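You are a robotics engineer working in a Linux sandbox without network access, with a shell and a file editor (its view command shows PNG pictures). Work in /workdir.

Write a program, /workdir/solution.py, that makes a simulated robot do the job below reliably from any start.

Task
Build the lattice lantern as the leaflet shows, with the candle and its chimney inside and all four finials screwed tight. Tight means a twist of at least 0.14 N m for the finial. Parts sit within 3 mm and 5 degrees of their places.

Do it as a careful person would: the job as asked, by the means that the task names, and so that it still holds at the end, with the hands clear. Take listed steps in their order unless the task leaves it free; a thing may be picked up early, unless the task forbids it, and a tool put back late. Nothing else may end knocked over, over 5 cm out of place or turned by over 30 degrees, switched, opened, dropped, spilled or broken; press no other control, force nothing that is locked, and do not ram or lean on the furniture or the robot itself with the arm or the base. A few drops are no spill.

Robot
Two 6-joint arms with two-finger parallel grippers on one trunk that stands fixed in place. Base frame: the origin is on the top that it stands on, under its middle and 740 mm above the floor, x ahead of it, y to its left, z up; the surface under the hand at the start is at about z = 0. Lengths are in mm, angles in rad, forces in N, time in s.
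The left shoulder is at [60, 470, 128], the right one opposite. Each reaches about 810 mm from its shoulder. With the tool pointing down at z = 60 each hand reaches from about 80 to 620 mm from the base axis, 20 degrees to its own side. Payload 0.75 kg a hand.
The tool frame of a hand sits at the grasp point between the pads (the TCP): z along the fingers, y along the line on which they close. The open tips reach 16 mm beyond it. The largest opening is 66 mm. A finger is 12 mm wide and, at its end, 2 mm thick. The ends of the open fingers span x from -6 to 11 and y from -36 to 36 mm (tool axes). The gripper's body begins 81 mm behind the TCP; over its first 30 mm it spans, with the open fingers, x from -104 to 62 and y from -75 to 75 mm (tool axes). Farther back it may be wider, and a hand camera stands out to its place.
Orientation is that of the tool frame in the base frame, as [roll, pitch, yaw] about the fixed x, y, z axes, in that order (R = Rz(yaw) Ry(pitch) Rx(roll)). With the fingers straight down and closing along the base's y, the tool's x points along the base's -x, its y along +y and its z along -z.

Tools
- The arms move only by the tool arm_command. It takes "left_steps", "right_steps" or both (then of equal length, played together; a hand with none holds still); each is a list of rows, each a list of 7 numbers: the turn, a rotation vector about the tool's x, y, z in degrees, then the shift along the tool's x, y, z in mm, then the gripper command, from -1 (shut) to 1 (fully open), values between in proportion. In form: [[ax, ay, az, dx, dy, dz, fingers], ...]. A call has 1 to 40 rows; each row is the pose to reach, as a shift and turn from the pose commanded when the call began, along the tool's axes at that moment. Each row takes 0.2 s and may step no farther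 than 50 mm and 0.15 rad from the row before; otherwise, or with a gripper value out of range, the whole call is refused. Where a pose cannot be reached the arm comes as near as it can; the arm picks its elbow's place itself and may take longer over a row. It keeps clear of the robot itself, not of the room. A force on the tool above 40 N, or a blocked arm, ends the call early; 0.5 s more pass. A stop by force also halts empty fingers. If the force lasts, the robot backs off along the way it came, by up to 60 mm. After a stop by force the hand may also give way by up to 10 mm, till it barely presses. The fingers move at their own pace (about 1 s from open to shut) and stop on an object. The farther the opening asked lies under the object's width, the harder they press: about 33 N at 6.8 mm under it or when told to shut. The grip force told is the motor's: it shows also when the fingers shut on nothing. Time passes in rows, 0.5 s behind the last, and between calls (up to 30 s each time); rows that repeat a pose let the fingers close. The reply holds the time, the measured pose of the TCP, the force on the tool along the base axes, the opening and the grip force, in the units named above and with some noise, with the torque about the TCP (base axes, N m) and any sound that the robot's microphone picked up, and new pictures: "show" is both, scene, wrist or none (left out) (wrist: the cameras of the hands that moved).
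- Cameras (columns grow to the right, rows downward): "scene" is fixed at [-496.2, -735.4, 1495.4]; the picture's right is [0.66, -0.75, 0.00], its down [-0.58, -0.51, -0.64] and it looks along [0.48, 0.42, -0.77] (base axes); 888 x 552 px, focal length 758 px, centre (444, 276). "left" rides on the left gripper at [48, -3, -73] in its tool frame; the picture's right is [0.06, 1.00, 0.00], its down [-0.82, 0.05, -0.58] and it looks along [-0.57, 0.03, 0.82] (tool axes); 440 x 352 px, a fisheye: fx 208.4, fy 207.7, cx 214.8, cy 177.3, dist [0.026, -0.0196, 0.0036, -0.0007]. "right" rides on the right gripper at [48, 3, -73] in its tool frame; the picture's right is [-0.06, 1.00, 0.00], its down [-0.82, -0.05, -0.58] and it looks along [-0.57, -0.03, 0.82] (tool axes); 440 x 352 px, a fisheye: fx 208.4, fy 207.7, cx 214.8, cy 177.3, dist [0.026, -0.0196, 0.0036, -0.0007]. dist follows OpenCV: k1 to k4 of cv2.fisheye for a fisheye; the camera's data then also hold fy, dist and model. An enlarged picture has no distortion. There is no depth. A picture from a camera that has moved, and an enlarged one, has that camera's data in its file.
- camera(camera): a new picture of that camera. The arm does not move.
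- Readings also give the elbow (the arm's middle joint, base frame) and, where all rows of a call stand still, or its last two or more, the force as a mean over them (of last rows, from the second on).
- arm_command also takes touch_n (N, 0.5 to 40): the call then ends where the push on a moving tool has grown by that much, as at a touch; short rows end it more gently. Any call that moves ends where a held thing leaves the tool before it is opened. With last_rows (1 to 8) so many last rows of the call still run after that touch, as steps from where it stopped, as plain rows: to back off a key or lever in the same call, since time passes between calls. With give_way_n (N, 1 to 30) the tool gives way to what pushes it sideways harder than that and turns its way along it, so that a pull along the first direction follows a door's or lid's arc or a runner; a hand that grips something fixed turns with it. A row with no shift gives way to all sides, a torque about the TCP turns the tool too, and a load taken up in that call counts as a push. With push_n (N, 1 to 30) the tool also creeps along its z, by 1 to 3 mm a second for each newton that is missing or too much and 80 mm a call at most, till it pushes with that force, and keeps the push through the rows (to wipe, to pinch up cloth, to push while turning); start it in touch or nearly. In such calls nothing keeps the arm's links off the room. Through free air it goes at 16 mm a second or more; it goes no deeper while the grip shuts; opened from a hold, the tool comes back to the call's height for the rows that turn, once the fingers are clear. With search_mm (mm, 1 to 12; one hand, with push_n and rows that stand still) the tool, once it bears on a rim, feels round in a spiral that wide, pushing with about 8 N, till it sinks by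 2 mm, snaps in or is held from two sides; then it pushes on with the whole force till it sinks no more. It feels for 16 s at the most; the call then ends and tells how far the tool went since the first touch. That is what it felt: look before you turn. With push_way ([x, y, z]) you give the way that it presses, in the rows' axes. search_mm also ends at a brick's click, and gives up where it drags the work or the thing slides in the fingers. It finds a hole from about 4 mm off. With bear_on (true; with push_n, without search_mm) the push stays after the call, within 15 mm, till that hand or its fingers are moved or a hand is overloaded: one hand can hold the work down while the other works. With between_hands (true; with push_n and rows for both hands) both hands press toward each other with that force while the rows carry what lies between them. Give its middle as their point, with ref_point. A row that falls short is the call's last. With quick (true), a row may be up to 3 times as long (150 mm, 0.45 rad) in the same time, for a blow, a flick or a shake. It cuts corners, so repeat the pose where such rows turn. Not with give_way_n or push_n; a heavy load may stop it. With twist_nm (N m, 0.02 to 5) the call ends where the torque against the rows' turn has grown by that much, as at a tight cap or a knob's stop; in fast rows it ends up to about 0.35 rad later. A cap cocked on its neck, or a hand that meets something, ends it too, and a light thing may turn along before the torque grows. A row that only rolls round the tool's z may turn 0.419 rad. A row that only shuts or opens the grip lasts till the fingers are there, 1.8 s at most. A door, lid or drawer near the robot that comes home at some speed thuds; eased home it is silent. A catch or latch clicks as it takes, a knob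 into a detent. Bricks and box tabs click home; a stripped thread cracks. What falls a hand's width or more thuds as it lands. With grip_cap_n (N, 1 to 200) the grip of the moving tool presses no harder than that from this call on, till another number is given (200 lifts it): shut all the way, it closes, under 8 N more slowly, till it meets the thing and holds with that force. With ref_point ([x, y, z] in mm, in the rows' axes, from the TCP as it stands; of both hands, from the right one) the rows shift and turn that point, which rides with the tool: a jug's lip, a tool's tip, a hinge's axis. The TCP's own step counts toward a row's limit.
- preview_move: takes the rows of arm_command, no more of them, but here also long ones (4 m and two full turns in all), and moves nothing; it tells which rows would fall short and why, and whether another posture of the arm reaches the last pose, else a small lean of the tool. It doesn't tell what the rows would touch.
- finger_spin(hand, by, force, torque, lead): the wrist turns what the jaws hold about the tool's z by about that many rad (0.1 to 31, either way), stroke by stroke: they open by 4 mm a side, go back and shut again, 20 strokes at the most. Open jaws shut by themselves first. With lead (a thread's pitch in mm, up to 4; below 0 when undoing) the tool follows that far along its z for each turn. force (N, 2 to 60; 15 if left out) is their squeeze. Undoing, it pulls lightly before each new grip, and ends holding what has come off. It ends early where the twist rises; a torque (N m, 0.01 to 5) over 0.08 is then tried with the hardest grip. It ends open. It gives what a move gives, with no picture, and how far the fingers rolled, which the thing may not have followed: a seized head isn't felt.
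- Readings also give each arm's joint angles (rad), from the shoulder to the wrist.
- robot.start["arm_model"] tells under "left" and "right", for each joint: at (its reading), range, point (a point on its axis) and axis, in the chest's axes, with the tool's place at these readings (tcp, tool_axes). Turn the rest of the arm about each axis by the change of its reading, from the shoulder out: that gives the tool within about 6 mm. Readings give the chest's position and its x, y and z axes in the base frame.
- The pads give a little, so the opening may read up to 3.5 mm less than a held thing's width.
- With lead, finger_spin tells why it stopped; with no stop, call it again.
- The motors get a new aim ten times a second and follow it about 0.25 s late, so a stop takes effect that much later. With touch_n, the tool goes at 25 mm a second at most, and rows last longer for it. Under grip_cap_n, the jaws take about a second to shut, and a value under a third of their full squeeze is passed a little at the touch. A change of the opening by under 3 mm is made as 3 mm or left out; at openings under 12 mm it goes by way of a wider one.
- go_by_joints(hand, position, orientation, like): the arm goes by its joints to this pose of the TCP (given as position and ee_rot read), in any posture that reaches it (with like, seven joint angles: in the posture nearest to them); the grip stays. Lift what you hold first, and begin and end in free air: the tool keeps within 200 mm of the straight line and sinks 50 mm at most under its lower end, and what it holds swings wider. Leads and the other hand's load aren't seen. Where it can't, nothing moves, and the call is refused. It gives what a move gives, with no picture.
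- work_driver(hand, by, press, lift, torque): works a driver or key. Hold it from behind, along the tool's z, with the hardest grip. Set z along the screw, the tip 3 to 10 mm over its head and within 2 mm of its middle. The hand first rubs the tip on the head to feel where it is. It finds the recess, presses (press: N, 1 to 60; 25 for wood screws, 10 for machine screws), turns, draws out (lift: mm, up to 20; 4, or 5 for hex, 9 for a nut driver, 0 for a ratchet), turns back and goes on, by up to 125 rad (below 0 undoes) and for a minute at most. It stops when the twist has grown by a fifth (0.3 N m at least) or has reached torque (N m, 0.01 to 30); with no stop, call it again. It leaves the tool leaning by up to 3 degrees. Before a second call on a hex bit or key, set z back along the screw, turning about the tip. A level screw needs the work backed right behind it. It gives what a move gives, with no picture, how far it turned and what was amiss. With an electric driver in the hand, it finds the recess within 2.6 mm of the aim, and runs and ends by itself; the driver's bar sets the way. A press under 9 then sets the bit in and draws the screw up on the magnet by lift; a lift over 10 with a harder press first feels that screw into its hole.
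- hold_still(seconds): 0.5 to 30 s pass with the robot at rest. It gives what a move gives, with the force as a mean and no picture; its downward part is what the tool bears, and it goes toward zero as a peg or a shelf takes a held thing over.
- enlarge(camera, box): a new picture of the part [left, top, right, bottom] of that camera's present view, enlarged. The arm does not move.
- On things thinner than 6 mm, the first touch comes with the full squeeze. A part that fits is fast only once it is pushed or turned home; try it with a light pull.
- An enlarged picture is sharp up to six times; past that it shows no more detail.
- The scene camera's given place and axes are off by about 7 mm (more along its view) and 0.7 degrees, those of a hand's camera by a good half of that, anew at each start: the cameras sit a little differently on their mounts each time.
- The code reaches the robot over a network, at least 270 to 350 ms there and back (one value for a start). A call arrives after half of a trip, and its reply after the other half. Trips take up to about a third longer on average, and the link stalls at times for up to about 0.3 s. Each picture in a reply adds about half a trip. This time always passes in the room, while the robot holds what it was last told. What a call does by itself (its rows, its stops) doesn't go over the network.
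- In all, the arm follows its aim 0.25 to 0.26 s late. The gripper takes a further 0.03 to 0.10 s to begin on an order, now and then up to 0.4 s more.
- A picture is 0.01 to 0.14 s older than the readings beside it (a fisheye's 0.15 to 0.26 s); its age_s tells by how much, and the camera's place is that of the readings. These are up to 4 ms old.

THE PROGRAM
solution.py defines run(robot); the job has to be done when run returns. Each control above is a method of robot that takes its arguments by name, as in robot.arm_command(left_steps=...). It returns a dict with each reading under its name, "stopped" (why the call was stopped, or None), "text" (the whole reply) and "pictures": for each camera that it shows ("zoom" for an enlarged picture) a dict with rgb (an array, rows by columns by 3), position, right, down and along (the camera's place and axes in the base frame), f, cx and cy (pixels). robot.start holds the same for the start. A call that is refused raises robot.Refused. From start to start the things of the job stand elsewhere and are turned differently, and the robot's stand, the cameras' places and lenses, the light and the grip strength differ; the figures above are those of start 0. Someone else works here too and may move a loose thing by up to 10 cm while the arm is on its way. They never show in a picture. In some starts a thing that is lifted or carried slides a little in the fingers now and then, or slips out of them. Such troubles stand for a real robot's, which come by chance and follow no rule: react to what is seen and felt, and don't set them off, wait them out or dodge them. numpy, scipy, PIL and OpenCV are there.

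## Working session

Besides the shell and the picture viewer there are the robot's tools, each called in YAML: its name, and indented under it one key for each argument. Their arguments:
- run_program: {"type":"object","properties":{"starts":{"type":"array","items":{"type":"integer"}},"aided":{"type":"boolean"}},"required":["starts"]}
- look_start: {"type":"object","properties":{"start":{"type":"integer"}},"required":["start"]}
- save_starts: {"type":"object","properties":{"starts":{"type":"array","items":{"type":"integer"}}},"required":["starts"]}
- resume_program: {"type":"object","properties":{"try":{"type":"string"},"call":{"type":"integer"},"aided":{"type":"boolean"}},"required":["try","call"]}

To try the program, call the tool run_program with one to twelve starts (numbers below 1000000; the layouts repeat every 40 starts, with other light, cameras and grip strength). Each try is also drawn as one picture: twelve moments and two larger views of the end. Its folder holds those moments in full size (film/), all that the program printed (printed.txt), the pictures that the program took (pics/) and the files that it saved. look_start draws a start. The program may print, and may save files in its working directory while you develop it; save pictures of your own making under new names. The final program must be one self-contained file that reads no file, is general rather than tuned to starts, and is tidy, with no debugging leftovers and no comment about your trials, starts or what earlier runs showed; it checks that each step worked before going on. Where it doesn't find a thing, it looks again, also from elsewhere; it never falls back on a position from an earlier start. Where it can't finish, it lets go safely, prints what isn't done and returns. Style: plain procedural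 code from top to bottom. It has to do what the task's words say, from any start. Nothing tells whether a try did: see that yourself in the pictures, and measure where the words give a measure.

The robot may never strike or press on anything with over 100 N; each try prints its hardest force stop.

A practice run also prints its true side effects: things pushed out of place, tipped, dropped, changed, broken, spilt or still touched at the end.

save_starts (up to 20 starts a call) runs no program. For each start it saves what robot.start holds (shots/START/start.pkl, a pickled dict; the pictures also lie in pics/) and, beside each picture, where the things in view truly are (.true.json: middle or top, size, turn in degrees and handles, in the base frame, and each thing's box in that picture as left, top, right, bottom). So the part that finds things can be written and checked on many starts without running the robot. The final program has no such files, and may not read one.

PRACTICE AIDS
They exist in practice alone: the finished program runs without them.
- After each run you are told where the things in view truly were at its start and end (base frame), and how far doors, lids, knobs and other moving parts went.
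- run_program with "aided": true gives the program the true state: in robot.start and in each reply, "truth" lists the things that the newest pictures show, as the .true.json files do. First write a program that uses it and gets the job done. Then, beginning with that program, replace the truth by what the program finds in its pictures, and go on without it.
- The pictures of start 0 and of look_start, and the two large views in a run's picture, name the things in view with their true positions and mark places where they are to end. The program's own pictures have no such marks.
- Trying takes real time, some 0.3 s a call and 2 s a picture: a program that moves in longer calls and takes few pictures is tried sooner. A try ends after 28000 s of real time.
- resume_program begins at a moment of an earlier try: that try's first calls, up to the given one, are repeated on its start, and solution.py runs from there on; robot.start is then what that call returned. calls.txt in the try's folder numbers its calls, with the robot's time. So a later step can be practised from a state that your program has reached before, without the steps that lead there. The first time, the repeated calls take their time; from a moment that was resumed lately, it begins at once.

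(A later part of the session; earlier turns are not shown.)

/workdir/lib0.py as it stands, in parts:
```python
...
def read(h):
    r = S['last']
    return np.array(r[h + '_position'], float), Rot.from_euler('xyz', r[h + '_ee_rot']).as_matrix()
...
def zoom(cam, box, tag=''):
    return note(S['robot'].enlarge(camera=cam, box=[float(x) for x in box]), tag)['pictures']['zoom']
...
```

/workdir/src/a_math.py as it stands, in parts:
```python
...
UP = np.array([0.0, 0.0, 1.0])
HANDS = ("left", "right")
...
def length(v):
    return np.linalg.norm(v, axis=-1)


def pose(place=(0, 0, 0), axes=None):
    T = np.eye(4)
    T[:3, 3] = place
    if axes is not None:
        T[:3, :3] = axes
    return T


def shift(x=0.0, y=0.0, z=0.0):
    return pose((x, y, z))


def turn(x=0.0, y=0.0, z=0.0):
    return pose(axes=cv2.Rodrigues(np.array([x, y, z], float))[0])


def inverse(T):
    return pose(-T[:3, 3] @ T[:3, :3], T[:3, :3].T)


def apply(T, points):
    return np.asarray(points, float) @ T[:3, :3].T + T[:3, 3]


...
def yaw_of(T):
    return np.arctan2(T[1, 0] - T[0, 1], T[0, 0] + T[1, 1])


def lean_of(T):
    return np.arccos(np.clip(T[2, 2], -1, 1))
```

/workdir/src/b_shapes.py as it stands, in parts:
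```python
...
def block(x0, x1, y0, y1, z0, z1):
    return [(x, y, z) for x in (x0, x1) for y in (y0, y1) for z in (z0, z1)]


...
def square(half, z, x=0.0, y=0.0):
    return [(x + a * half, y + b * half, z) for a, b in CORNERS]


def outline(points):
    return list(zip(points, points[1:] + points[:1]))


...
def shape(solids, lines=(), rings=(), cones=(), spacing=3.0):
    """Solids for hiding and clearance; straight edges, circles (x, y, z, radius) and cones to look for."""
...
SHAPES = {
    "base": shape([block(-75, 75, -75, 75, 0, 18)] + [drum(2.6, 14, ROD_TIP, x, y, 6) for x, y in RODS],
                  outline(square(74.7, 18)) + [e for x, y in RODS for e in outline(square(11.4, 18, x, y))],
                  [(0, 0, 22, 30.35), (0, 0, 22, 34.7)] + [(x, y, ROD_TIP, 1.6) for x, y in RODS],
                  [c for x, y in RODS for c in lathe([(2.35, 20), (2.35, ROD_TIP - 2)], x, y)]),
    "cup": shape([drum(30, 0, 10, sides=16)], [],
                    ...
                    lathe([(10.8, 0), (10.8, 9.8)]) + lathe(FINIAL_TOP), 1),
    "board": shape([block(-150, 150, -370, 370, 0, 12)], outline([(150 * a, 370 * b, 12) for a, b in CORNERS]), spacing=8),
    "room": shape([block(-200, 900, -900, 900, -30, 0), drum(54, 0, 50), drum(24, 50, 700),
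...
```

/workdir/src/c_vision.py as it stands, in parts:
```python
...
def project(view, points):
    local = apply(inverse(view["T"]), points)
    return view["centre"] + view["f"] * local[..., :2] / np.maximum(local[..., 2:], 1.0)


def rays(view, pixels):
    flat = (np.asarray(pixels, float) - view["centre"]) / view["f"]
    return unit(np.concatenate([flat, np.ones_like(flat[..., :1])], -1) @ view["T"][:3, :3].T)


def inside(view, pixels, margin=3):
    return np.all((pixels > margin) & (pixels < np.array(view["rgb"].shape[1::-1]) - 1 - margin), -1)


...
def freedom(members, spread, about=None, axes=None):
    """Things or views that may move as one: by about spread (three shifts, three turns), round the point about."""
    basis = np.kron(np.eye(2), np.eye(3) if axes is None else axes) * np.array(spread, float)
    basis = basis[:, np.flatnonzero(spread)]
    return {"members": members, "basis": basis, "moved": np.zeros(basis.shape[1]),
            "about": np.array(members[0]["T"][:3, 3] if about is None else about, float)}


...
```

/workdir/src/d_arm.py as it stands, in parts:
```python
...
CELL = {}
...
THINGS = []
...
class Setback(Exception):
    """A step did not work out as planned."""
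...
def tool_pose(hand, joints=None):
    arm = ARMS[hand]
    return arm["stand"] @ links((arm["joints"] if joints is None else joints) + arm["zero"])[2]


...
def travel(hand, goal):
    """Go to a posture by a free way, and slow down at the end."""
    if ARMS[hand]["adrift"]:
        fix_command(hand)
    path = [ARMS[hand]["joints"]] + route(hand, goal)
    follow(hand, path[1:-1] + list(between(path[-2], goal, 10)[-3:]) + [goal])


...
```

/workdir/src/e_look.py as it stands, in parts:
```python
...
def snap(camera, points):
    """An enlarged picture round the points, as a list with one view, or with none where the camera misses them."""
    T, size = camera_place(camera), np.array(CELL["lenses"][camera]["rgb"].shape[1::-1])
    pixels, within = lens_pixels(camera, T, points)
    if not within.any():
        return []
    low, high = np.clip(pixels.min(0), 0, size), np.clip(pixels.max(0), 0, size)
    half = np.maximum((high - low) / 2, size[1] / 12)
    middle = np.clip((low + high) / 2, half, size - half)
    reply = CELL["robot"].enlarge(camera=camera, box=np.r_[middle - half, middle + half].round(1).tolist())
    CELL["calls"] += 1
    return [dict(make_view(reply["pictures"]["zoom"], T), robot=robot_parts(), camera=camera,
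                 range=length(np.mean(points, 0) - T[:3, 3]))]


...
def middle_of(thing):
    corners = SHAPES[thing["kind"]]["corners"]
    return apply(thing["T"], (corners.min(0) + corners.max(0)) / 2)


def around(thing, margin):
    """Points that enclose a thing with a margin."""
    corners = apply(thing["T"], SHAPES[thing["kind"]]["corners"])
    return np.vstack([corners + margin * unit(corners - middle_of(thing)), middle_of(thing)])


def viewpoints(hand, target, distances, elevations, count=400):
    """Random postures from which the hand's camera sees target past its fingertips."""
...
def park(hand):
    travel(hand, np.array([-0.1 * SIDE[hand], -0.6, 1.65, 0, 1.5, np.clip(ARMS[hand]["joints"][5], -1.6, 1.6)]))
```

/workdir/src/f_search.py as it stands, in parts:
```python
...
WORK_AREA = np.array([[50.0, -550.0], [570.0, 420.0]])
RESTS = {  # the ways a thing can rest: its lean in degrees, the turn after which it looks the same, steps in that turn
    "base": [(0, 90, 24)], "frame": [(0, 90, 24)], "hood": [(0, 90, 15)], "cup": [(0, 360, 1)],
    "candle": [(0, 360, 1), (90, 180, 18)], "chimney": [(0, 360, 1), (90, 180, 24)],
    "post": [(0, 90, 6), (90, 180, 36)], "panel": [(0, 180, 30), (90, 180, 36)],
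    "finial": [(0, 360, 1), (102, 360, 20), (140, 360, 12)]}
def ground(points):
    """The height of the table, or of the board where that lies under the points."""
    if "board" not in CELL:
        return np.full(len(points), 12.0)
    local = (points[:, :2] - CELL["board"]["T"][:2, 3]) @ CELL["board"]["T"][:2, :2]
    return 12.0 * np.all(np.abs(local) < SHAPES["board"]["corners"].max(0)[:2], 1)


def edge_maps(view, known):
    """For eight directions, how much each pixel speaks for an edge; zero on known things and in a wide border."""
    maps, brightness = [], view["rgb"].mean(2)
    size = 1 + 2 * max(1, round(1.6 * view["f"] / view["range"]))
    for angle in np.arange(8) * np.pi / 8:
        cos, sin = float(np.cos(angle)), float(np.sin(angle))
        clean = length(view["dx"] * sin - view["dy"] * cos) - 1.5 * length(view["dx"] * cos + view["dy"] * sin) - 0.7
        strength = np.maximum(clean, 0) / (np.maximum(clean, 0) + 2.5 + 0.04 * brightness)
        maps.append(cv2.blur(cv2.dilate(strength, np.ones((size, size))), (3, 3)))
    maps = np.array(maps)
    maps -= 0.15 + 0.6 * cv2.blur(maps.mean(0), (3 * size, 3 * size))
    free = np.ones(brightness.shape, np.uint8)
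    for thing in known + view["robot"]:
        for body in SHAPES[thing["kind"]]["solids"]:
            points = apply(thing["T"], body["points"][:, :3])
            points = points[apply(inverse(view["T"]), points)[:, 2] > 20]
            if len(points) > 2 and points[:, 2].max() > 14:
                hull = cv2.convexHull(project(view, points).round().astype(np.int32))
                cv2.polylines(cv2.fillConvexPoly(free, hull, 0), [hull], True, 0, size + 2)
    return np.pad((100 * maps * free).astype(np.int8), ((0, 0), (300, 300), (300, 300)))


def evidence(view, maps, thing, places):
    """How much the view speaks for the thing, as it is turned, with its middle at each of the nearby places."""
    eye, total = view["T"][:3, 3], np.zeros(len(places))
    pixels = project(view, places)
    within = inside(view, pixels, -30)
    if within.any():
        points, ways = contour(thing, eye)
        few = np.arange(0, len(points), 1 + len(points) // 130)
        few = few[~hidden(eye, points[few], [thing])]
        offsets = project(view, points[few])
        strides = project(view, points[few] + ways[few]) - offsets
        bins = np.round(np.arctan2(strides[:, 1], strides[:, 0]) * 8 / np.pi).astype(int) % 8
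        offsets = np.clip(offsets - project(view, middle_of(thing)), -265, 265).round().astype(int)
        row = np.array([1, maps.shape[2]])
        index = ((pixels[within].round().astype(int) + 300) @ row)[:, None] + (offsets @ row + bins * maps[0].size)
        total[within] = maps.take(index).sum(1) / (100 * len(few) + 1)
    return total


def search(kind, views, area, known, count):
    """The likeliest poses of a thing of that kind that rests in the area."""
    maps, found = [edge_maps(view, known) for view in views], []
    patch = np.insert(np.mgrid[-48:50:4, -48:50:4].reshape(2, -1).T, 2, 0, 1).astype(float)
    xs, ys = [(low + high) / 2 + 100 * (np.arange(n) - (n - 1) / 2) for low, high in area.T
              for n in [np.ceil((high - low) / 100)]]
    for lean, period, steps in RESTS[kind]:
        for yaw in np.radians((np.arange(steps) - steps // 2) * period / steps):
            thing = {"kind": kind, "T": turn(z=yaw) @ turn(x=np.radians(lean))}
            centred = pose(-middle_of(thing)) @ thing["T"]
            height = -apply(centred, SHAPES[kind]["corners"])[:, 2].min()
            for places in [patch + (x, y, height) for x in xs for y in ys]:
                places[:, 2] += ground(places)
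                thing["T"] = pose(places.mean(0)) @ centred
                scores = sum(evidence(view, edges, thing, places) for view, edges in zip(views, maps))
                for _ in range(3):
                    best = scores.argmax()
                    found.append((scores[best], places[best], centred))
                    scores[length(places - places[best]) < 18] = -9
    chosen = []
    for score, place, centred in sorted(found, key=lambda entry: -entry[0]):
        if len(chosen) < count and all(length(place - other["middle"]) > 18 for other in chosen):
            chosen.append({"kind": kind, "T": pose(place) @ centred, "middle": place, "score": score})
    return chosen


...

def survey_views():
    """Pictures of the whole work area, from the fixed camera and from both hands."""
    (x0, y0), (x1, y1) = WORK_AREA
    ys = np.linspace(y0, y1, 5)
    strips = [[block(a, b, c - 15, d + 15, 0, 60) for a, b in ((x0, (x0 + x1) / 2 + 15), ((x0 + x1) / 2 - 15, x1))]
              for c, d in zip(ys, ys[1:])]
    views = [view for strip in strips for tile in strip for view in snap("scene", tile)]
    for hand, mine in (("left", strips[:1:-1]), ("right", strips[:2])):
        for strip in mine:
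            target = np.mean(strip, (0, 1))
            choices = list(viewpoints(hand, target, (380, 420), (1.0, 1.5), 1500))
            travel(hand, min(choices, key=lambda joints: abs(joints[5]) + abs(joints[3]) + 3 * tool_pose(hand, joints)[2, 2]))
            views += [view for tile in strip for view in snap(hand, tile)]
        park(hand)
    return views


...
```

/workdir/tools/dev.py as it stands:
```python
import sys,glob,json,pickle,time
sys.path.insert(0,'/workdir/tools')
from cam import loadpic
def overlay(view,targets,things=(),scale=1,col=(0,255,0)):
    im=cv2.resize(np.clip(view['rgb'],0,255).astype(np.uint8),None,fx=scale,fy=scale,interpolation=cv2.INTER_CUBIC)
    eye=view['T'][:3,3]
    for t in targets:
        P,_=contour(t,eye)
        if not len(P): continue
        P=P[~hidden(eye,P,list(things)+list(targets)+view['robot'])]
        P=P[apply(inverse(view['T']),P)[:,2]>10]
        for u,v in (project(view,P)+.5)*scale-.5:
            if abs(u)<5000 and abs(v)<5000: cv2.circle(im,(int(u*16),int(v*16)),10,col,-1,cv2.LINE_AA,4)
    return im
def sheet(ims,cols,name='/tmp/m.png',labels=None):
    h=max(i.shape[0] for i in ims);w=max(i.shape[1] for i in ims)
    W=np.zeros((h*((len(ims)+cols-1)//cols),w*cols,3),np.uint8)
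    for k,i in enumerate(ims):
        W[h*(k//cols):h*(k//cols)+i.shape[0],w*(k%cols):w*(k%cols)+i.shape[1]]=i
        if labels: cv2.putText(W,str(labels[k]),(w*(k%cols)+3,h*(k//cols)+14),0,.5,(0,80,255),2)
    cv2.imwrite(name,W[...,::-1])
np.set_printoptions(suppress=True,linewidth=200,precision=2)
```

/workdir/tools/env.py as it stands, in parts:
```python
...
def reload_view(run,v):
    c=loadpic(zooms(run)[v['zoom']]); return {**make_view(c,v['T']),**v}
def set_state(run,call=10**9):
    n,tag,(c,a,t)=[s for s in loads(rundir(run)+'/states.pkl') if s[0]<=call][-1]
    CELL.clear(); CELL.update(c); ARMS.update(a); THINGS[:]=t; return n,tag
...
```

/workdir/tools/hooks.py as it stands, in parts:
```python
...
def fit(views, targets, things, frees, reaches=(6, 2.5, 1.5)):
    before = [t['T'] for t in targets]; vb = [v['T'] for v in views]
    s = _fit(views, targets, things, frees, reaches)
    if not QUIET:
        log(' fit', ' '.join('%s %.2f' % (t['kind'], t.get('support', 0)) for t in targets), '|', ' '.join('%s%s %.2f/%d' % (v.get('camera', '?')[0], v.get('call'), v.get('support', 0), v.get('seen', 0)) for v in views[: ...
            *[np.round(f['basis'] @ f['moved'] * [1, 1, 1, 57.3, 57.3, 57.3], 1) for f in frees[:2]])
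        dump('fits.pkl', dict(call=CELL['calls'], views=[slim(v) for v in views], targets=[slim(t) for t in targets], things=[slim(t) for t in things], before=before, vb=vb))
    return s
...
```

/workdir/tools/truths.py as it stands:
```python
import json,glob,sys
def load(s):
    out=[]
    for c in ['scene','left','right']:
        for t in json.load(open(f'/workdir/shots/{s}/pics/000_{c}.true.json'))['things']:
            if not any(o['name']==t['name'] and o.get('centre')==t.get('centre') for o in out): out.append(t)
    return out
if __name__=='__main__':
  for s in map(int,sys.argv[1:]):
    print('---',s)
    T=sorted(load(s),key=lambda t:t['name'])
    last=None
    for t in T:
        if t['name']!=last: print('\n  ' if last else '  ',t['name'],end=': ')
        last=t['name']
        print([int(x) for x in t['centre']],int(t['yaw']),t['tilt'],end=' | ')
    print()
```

View /tmp/m.png

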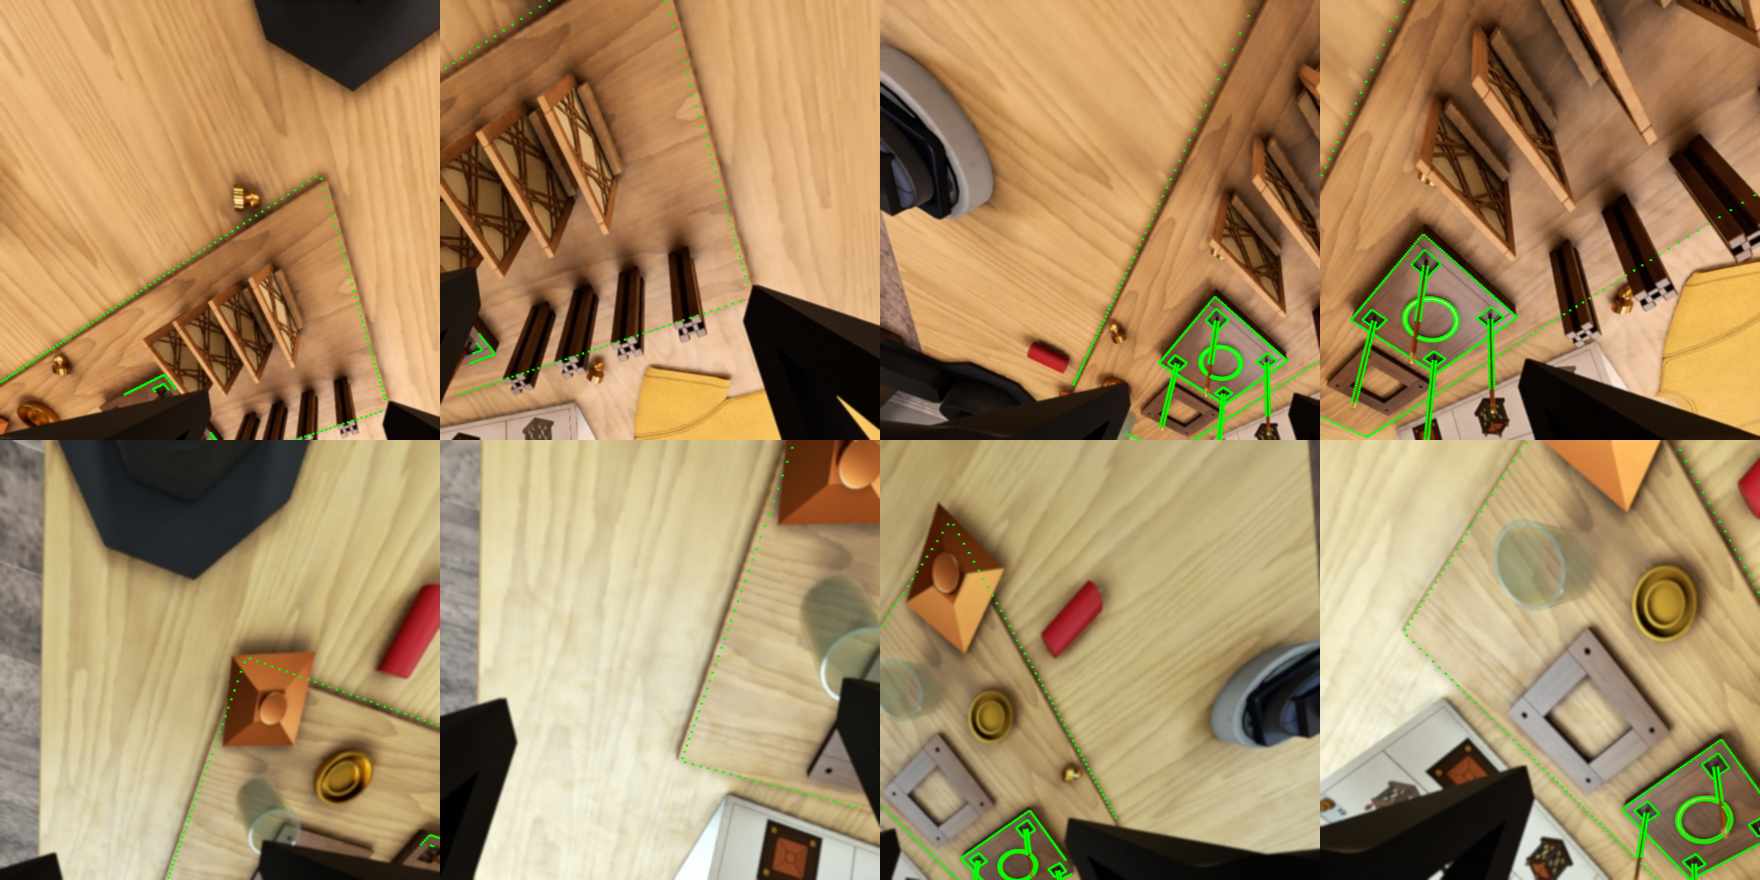

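```bash
cd /workdir; python3 - <<'EOF'
s=open('/workdir/src/b_shapes.py').read()
s=s.replace("block(-150, 150, -370, 370, 0, 12)], outline([(150 * a, 370 * b, 12)","block(-148, 148, -375, 375, 0, 12)], outline([(147 * a, 374 * b, 12)")
open('/workdir/src/b_shapes.py','w').write(s)
s=open('/workdir/src/f_search.py').read()
a=s.index('def search('); b=s.index('def survey_views')
s=s[:a]+'''def resting_turns(kind):
    return [turn(z=np.radians((k - steps // 2) * period / steps)) @ turn(x=np.radians(lean))
            for lean, period, steps in RESTS[kind] for k in range(steps)]


def search(kind, views, known, centres, turns, pitch):
    """Poses of a thing that rests near one of the centres in one of the turns, the likeliest first."""
    maps, found = [edge_maps(view, known) for view in views], []
    grid = np.mgrid[-12 * pitch:12.5 * pitch:pitch, -12 * pitch:12.5 * pitch:pitch, 0:13:6].reshape(3, -1).T
    span = np.ptp(SHAPES[kind]["corners"], axis=0).max() / 2
    for places in [grid + (x, y, 0.0) for x, y in centres]:
        levels = [ground(places + corner) for corner in square(span, 0)]
        places = places[(places[:, 2] >= np.min(levels, 0)) & (places[:, 2] <= np.max(levels, 0))]
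        for R in turns:
            centred = pose(-middle_of({"kind": kind, "T": R})) @ R
            middles = places - UP * apply(centred, SHAPES[kind]["corners"])[:, 2].min()
            thing = {"kind": kind, "T": pose(middles.mean(0)) @ centred}
            scores = sum(evidence(view, edges, thing, middles) for view, edges in zip(views, maps))
            for _ in range(2):
                best = scores.argmax()
                found.append({"kind": kind, "T": pose(middles[best]) @ centred, "score": scores[best]})
                scores[length(middles - middles[best]) < 18] = -9
    return sorted(found, key=lambda guess: -guess["score"])


def distinct(guesses, count, apart):
    """The first few guesses whose bottoms or middles lie apart from those of all earlier ones."""
    chosen = []
    for guess in guesses:
        if len(chosen) < count and all(length(middle_of(guess) - middle_of(other)) > apart for other in chosen):
            chosen.append(guess)
    return chosen


def patches(area):
    xs, ys = [(low + high) / 2 + 100 * (np.arange(n) - (n - 1) / 2) for low, high in np.transpose(area)
              for n in [np.ceil((high - low) / 100)]]
    return [(x, y) for x in xs for y in ys]


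def pin_down(guess, views, known):
    """The best fitting pose close to a guess, also among poses that lean over the board's edge."""
    kind, centre, random = guess["kind"], middle_of(guess), np.random.default_rng(0)
    views = [view for view in views if inside(view, project(view, centre), -20)]
    turns = resting_turns(kind) + [pose(axes=guess["T"][:3, :3])]
    if np.ptp(ground(around(guess, 8))) > 0:
        most = 0.9 if kind == "finial" else 0.4
        turns += [turn(*np.eye(3)[k % 2] * random.uniform(-most, most)) @ turns[random.integers(len(turns))]
                  for k in range(6 * len(turns) + 20)]
    guesses = search(kind, views, known, [centre[:2]], turns, 1.2)[:5]
    for thing in guesses:
        free = freedom([thing], [1.5, 1.5, 1.5, 0.04, 0.04, 0.08], middle_of(thing))
        thing["support"] = fit(views, [thing], known, [free] + unsure(views), (3, 2, 1.5))
        for view in views:
            view["T"] = view["believed"]
    return max(guesses, key=lambda thing: thing["support"])


def unsure(views):
    """Leave the views the small error that calibration does not take away."""
    return [freedom([view], [0.4] * 3 + [0.0015] * 3, view["focus"]) for view in views]


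def identify(kind, count, views, area=WORK_AREA):
    """Up to count things of that kind that the views show and that are not known yet."""
    found = []
    for guess in distinct(search(kind, views, THINGS, patches(area), resting_turns(kind), 4), count + 3, 18):
        found.append(dict(pin_down(guess, views, THINGS), first=guess["score"]))
    return found


def find_board(views):
    boards = [{"kind": "board", "T": shift(*CELL["base"]["T"][:2, 3] + (x, y))} for x in (-20, -80, 40) for y in (0, -60, 60)]
    for board in boards:
        board["support"] = fit(views, [board], THINGS, [freedom([board], [15, 15, 0, 0, 0, 0.015])], (35, 8, 3))
        if board["support"] > 0.35:
            break
    CELL["board"] = max(boards, key=lambda board: board.get("support", 0))
    THINGS.append(CELL["board"])


def look_down(hand, target):
    choices = viewpoints(hand, target, (380, 420), (1.0, 1.5), 1500)
    travel(hand, min(choices, key=lambda joints: abs(joints[5]) + abs(joints[3]) + 3 * tool_pose(hand, joints)[2, 2]))


def find_base():
    for hand in HANDS:
        look_down(hand, (340, 0, 0))
        for view in snap(hand, block(200, 500, -160, 160, 0, 100)):
            guesses = distinct(search("base", [view], [], patches([[200, -200], [500, 200]]), resting_turns("base"), 4), 3, 12)
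            for base in guesses:
                base["support"] = fit([view], [base], [], [freedom([base], [4, 4, 10, 0.04, 0.04, 0.04])], (22, 8, 3, 2))
            base = max(guesses, key=lambda guess: guess["support"])
            if base["support"] > 0.45:
                CELL["base"] = {"kind": "base", "T": shift(*base["T"][:2, 3], 12) @ turn(z=yaw_of(base["T"]))}
                return
        park(hand)
    raise Setback("the lantern's base is not to be seen")


'''+s[b:]
s=s.replace('''            target = np.mean(strip, (0, 1))
            choices = list(viewpoints(hand, target, (380, 420), (1.0, 1.5), 1500))
            travel(hand, min(choices, key=lambda joints: abs(joints[5]) + abs(joints[3]) + 3 * tool_pose(hand, joints)[2, 2]))
''','''            look_down(hand, np.mean(strip, (0, 1)))
''')
a=s.index('def edge_maps'); b=s.index('def evidence')
s=s[:a]+'''def edge_maps(view, known):
    """For eight directions, how much each pixel speaks for an edge; zero on known things and in a wide border."""
    size = 1 + 2 * max(1, round(1.3 * view["f"] / view["range"]))
    if "maps" not in view:
        maps, floor = [], 2.5 + 0.04 * view["rgb"].mean(2)
        for angle in np.arange(8) * np.pi / 8:
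            cos, sin = float(np.cos(angle)), float(np.sin(angle))
            clean = length(view["dx"] * sin - view["dy"] * cos) - 1.5 * length(view["dx"] * cos + view["dy"] * sin)
            clean = np.maximum(clean - 0.7, 0)
            maps.append(cv2.blur(cv2.dilate(clean / (clean + floor), np.ones((size, size))), (3, 3)))
        view["maps"] = (100 * (maps - 0.6 * cv2.blur(np.mean(maps, 0), (3 * size, 3 * size))) - 15).astype(np.int8)
    free = np.ones(view["rgb"].shape[:2], np.uint8)
    for thing in known + view["robot"]:
        for body in SHAPES[thing["kind"]]["solids"]:
            points = apply(thing["T"], body["points"][:, :3])
            points = points[apply(inverse(view["T"]), points)[:, 2] > 20]
            if len(points) > 2 and points[:, 2].max() > 14:
                hull = cv2.convexHull(project(view, points).round().astype(np.int32))
                cv2.polylines(cv2.fillConvexPoly(free, hull, 0), [hull], True, 0, size + 2)
    return np.pad(view["maps"] * (free > 0), ((0, 0), (300, 300), (300, 300)))


'''+s[b:]
open('/workdir/src/f_search.py','w').write(s)
s=open('/workdir/src/e_look.py').read()
s=s.replace("range=length(np.mean(points, 0) - T[:3, 3]))]","believed=T, focus=np.mean(points, 0), range=length(np.mean(points, 0) - T[:3, 3]))]")
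open('/workdir/src/e_look.py','w').write(s)
EOF
cat > tools/det_test.py <<'EOF'
exec(open('/workdir/tools/env.py').read())
import truths
NAME={'grooved post':'post','lattice panel':'panel','candle cup':'cup','pillar candle':'candle','chimney':'chimney','top frame':'frame','copper hood':'hood','finial':'finial'}
def truth(s):
    T=truths.load(s); p=min([x['centre'] for x in T if x['name']=='grooved post'],key=lambda c:c[1])
    W=CELL['base']['T']@shift(55-p[0],150-p[1],-12)
    return [(NAME[x['name']],apply(W,x['centre']),x['tilt']) for x in T if x['name'] in NAME]
if __name__=='__main__':
  for run in sys.argv[1:]:
    s=int(run.split('start')[1]); set_state(run); V=[reload_view(run,v) for v in CELL['survey']]; TR=truth(s)
    for v in V:
        v['believed']=v['T']; v.setdefault('focus',v['T'][:3,3]+v['range']*rays(v,np.array(v['rgb'].shape[1::-1])/2))
    if s==10:
        for i,u in ((-3,(288,355)),(-7,(151,403))): r=rays(V[i],u); e=V[i]['T'][:3,3]; print('leaflet',e-r*e[2]/r[2])
    THINGS[1:]=[CELL['base']]; t=time.time(); find_board(V); print(run,'board',round(CELL['board']['support'],2),(inverse(CELL['base']['T'])@CELL['board']['T'])[:2,3])
    for kind,n in (('frame',1),('hood',1),('panel',4),('post',4),('cup',1),('candle',1),('chimney',1),('finial',4)):
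        t=time.time(); F=identify(kind,n,V); txt=[]
        for f in F:
            d,tl=min((length(middle_of(f)-c),tl) for k,c,tl in TR if k==kind)
            txt.append('%d/%d/%d'%(100*f['first'],100*f['score'],100*f['support'])+('[%.1f,%d]'%(d,np.degrees(lean_of(f['T']))-tl) if d<15 else ''))
        print('  ',kind,round(time.time()-t),*txt)
        THINGS+=distinct(sorted(F,key=lambda f:-f['support']),n,15)
EOF
python3 tools/det_test.py 012_start3 012_start1 012_start10 > /tmp/a.txt & python3 tools/det_test.py 012_start15 012_start25 > /tmp/b.txt; wait; cat /tmp/a.txt /tmp/b.txt
```

```text
012_start3 board 0.35 [-20.27  -1.1 ]
   frame 15 121/187/71[3.6,0] 75/182/71[3.6,0] 63/62/25 60/79/35
   hood 9 271/316/66[2.5,0] 67/76/23 49/48/19 49/227/66[2.5,0]
   panel 19 228/230/47[1.0,0] 147/162/38[0.2,0] 140/130/54[3.5,0] 130/127/50 129/132/41 125/110/45[0.8,0] 123/123/41
   post 20 205/253/60[1.9,0] 185/257/70[4.2,0] 163/199/69[5.4,0] 158/167/71[4.3,0] 135/250/70[4.3,0] 117/139/35 116/122/27
   cup 2 226/234/70[8.0,0] 41/37/19 40/42/15 36/44/16
   candle 8 145/158/75[3.7,1] 71/73/36 65/75/24 65/79/19
   chimney 10 92/107/43[6.6,0] 55/71/27 53/53/22 48/70/27
   finial 19 99/107/40[3.2,0] 86/79/16 74/92/28 68/83/20 65/65/31 64/82/32 63/82/36
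012_start1 board 0.27 [-20.22  -0.27]
   frame 14 166/212/73[4.0,0] 70/207/73[3.9,0] 68/86/35 65/72/35
   hood 7 184/219/63[3.2,0] 62/71/22 39/37/17 37/29/37
   panel 18 184/186/48[1.0,0] 129/116/44 127/123/42 126/135/34 119/138/38 116/115/43 114/139/46
   post 18 143/139/56[1.2,0] 142/178/68[5.8,0] 133/124/50[5.5,0] 122/138/55[8.5,0] 120/132/58[2.3,0] 113/146/69[5.0,0] 113/129/49
   cup 2 57/55/14 51/61/72[6.5,0] 32/30/18 32/33/20
   candle 7 106/123/50[3.7,0] 74/53/34 72/60/29 69/84/24
   chimney 8 65/68/34 65/65/42 59/52/23 56/58/26
   finial 16 188/189/53[4.5,0] 128/171/56[3.0,-2] 103/94/42[3.8,2] 100/118/33 94/69/21 83/71/23 82/83/34
leaflet [ 533.55 -306.3     0.  ]
leaflet [594.51 129.06   0.  ]
012_start10 board 0.41 [-22.42   0.09]
   frame 12 177/243/71[3.6,0] 93/142/39[13.9,0] 88/123/34[12.0,1] 84/89/37
   hood 7 165/206/63[3.0,0] 36/44/44 35/31/22 34/34/27
   panel 21 103/94/18 96/133/26 94/131/26 94/116/34 92/127/25 92/88/51 90/121/21
   post 19 128/146/68[5.4,0] 100/127/56[2.5,0] 100/104/25 99/94/33 99/100/65[1.6,0] 93/102/26 93/99/22
   cup 2 234/244/65[7.4,0] 41/52/14 37/40/17 33/35/16
   candle 6 104/120/62[3.7,0] 71/30/11 68/72/29 67/74/12
   chimney 10 94/135/29[4.2,1] 66/81/21 60/47/28 50/62/37
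   finial 14 125/107/41[4.1,0] 73/79/32 71/83/20 70/109/23 69/81/20 69/108/23 68/74/30
012_start15 board 0.39 [-21.39  -0.51]
   frame 14 196/253/74[3.9,0] 98/87/38 85/114/37 84/79/21
   hood 9 133/168/69[2.4,0] 50/54/21 47/65/27 46/43/26
   panel 19 217/206/57[5.3,0] 128/160/37[1.5,0] 124/99/23[10.2,0] 122/144/40 118/124/46 116/132/53 113/132/47
   post 26 138/165/30 137/147/67[5.3,0] 128/137/40 126/141/39 123/139/40 120/142/35 119/124/26
   cup 2 50/65/57[6.0,-2] 38/44/16 31/28/17 30/31/19
   candle 7 85/89/34 84/82/29 82/81/35 74/61/34
   chimney 10 143/160/52[3.6,1] 74/85/39 70/69/34 67/56/22
   finial 17 136/155/52 120/104/51[3.2,0] 99/104/33[8.3,1] 92/111/52 90/109/26 81/88/26 78/90/25
012_start25 board 0.35 [-20.77  -1.59]
   frame 15 131/175/69[3.6,0] 102/102/23 102/112/25 90/99/23
   hood 7 225/292/71[1.7,0] 68/81/23 42/35/23 41/30/30
   panel 20 198/206/49[1.3,0] 149/158/39[1.4,0] 146/118/34 119/135/45 117/126/30 116/128/34 115/116/37
   post 22 137/144/20 136/158/69[4.7,0] 133/167/66[5.7,0] 111/146/30 108/130/20 103/132/49[4.4,0] 96/95/29
   cup 2 117/125/61[7.1,1] 52/51/23 49/50/19 44/49/19
   candle 8 130/149/63[3.2,0] 103/108/19 96/97/18 89/87/20
   chimney 10 66/61/31 62/103/26 58/55/28 55/54/20
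   finial 16 137/142/48[2.3,-1] 134/148/57 99/129/52[5.9,0] 85/92/32 81/72/36[2.3,0] 79/116/54[4.2,0] 68/61/31
```

```bash
cd /workdir; cat > /tmp/t.py <<'EOF'
__name__='x'
exec(open('/workdir/tools/det_test.py').read())
for s in (3,1,10,15,25):
    run=f'012_start{s}'; set_state(run); V=[reload_view(run,v) for v in CELL['survey']]; TR=truth(s); out=[]
    for k,c,tl in TR:
        if k in('post','panel'):
            t={'kind':k,'T':pose(c,CELL['base']['T'][:3,:3])@shift(z=-63-3 if k=='post' else -59-3)}; out.append(t)
    for t in out:
        T=t['T']; q=fit(V,[t],out,[freedom([t],[2,2,2,0,0,0])],(5,2,1.5)); t['d']=np.r_[t['T'][:2,3]-T[:2,3],t['T'][2,3],q]
    print(s,*[np.mean([t['d'] for t in out if t['kind']==k],0) for k in ('post','panel')])
    for v in V: v['believed']=v['T']; v['focus']=v['T'][:3,3]+v['range']*rays(v,np.array(v['rgb'].shape[1::-1])/2)
    c=[c for k,c,tl in TR if k=='frame'][0]; f=pin_down({'kind':'frame','T':pose(c)},V,[]); fit(V,[f],[],[freedom([f],[5,5,5,0,0,.03])],(2,1.5)); print(middle_of(f)-c)
EOF
python3 /tmp/t.py; python3 - <<'EOF'
import glob,cv2,numpy as np
f=sorted(glob.glob('/workdir/runs/012_start25/pics/*zoom.png'))[19]; g=sorted(glob.glob('/workdir/runs/012_start10/pics/*zoom.png'))[19]
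cv2.imwrite('/tmp/m.png',np.hstack([cv2.imread(x)[:,150:750] for x in (f,g)]))
EOF
```

```text
3 [-0.28 -0.24  7.98  0.68] [-0.2  -0.33  8.06  0.6 ]
[ 0.83 -0.16 -4.05]
1 [0.4  0.36 7.37 0.66] [0.19 0.15 7.58 0.57]
[ 0.14  0.48 -4.27]
10 [-0.05  0.06  8.59  0.63] [ 0.01 -0.36 12.32  0.54]
[-0.22 -0.21 -4.35]
15 [-0.57 -0.39  8.45  0.65] [-0.57 -0.3   8.21  0.58]
[ 0.71  0.2  -4.04]
25 [0.13 0.16 7.6  0.65] [-0.05  0.    7.85  0.59]
[-0.15  0.15 -3.77]Traceback (most recent call last):
  File "<stdin>", line 3, in <module>
    return _nx.concatenate(arrs, 1, dtype=dtype, casting=casting)
           ~~~~~~~~~~~~~~~^^^^^^^^^^^^^^^^^^^^^^^^^^^^^^^^^^^^^^^
ValueError: all the input array dimensions except for the concatenation axis must match exactly, but along dimension 0, the array at index 0 has size 552 and the array at index 1 has size 440
```

View /tmp/m.png

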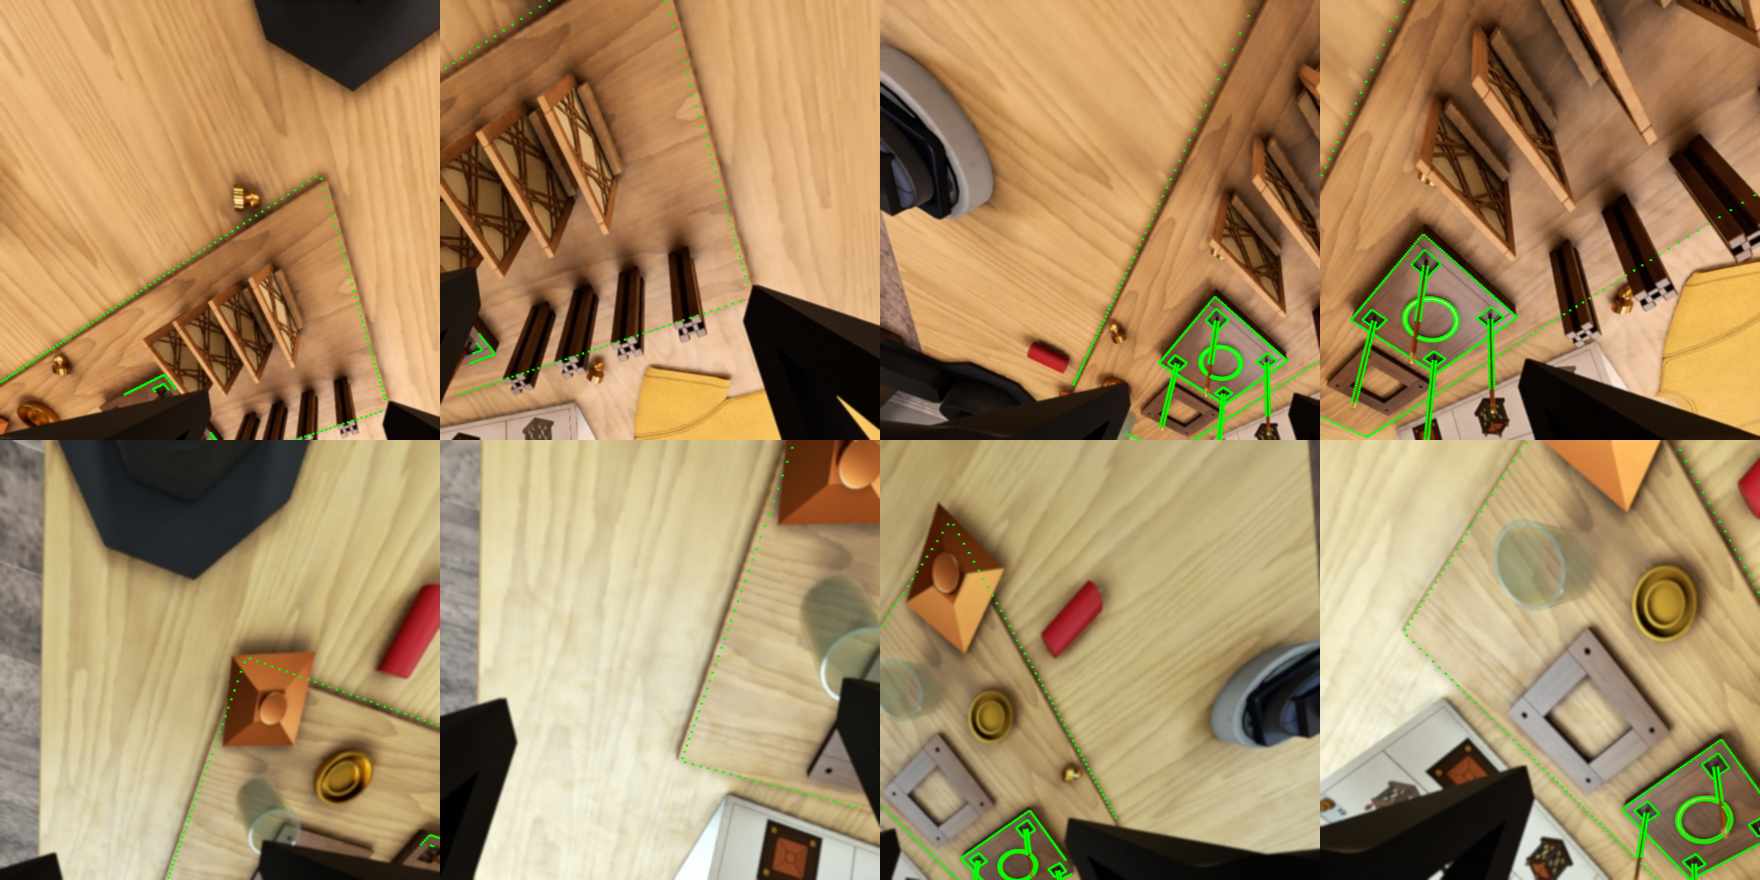

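```bash
cd /workdir && ls && wc -l src/*.py tools/*.py
```

```text
__pycache__
lib0.py
pics
runs
shots
solution.py
src
start0
tools
   64 src/a_math.py
  112 src/b_shapes.py
  165 src/c_vision.py
  240 src/d_arm.py
  141 src/e_look.py
  187 src/f_search.py
   15 tools/cam.py
   22 tools/det_test.py
   22 tools/dev.py
   40 tools/env.py
   24 tools/fing1.py
   12 tools/fing2.py
   19 tools/geo_base.py
   69 tools/geo_parts.py
   37 tools/hooks.py
   22 tools/kin1.py
   33 tools/kin2.py
   19 tools/kin3.py
   25 tools/kin4.py
   12 tools/mont.py
   14 tools/sysid.py
   16 tools/sysid2.py
   16 tools/sysid3.py
   17 tools/truths.py
 1343 total
```

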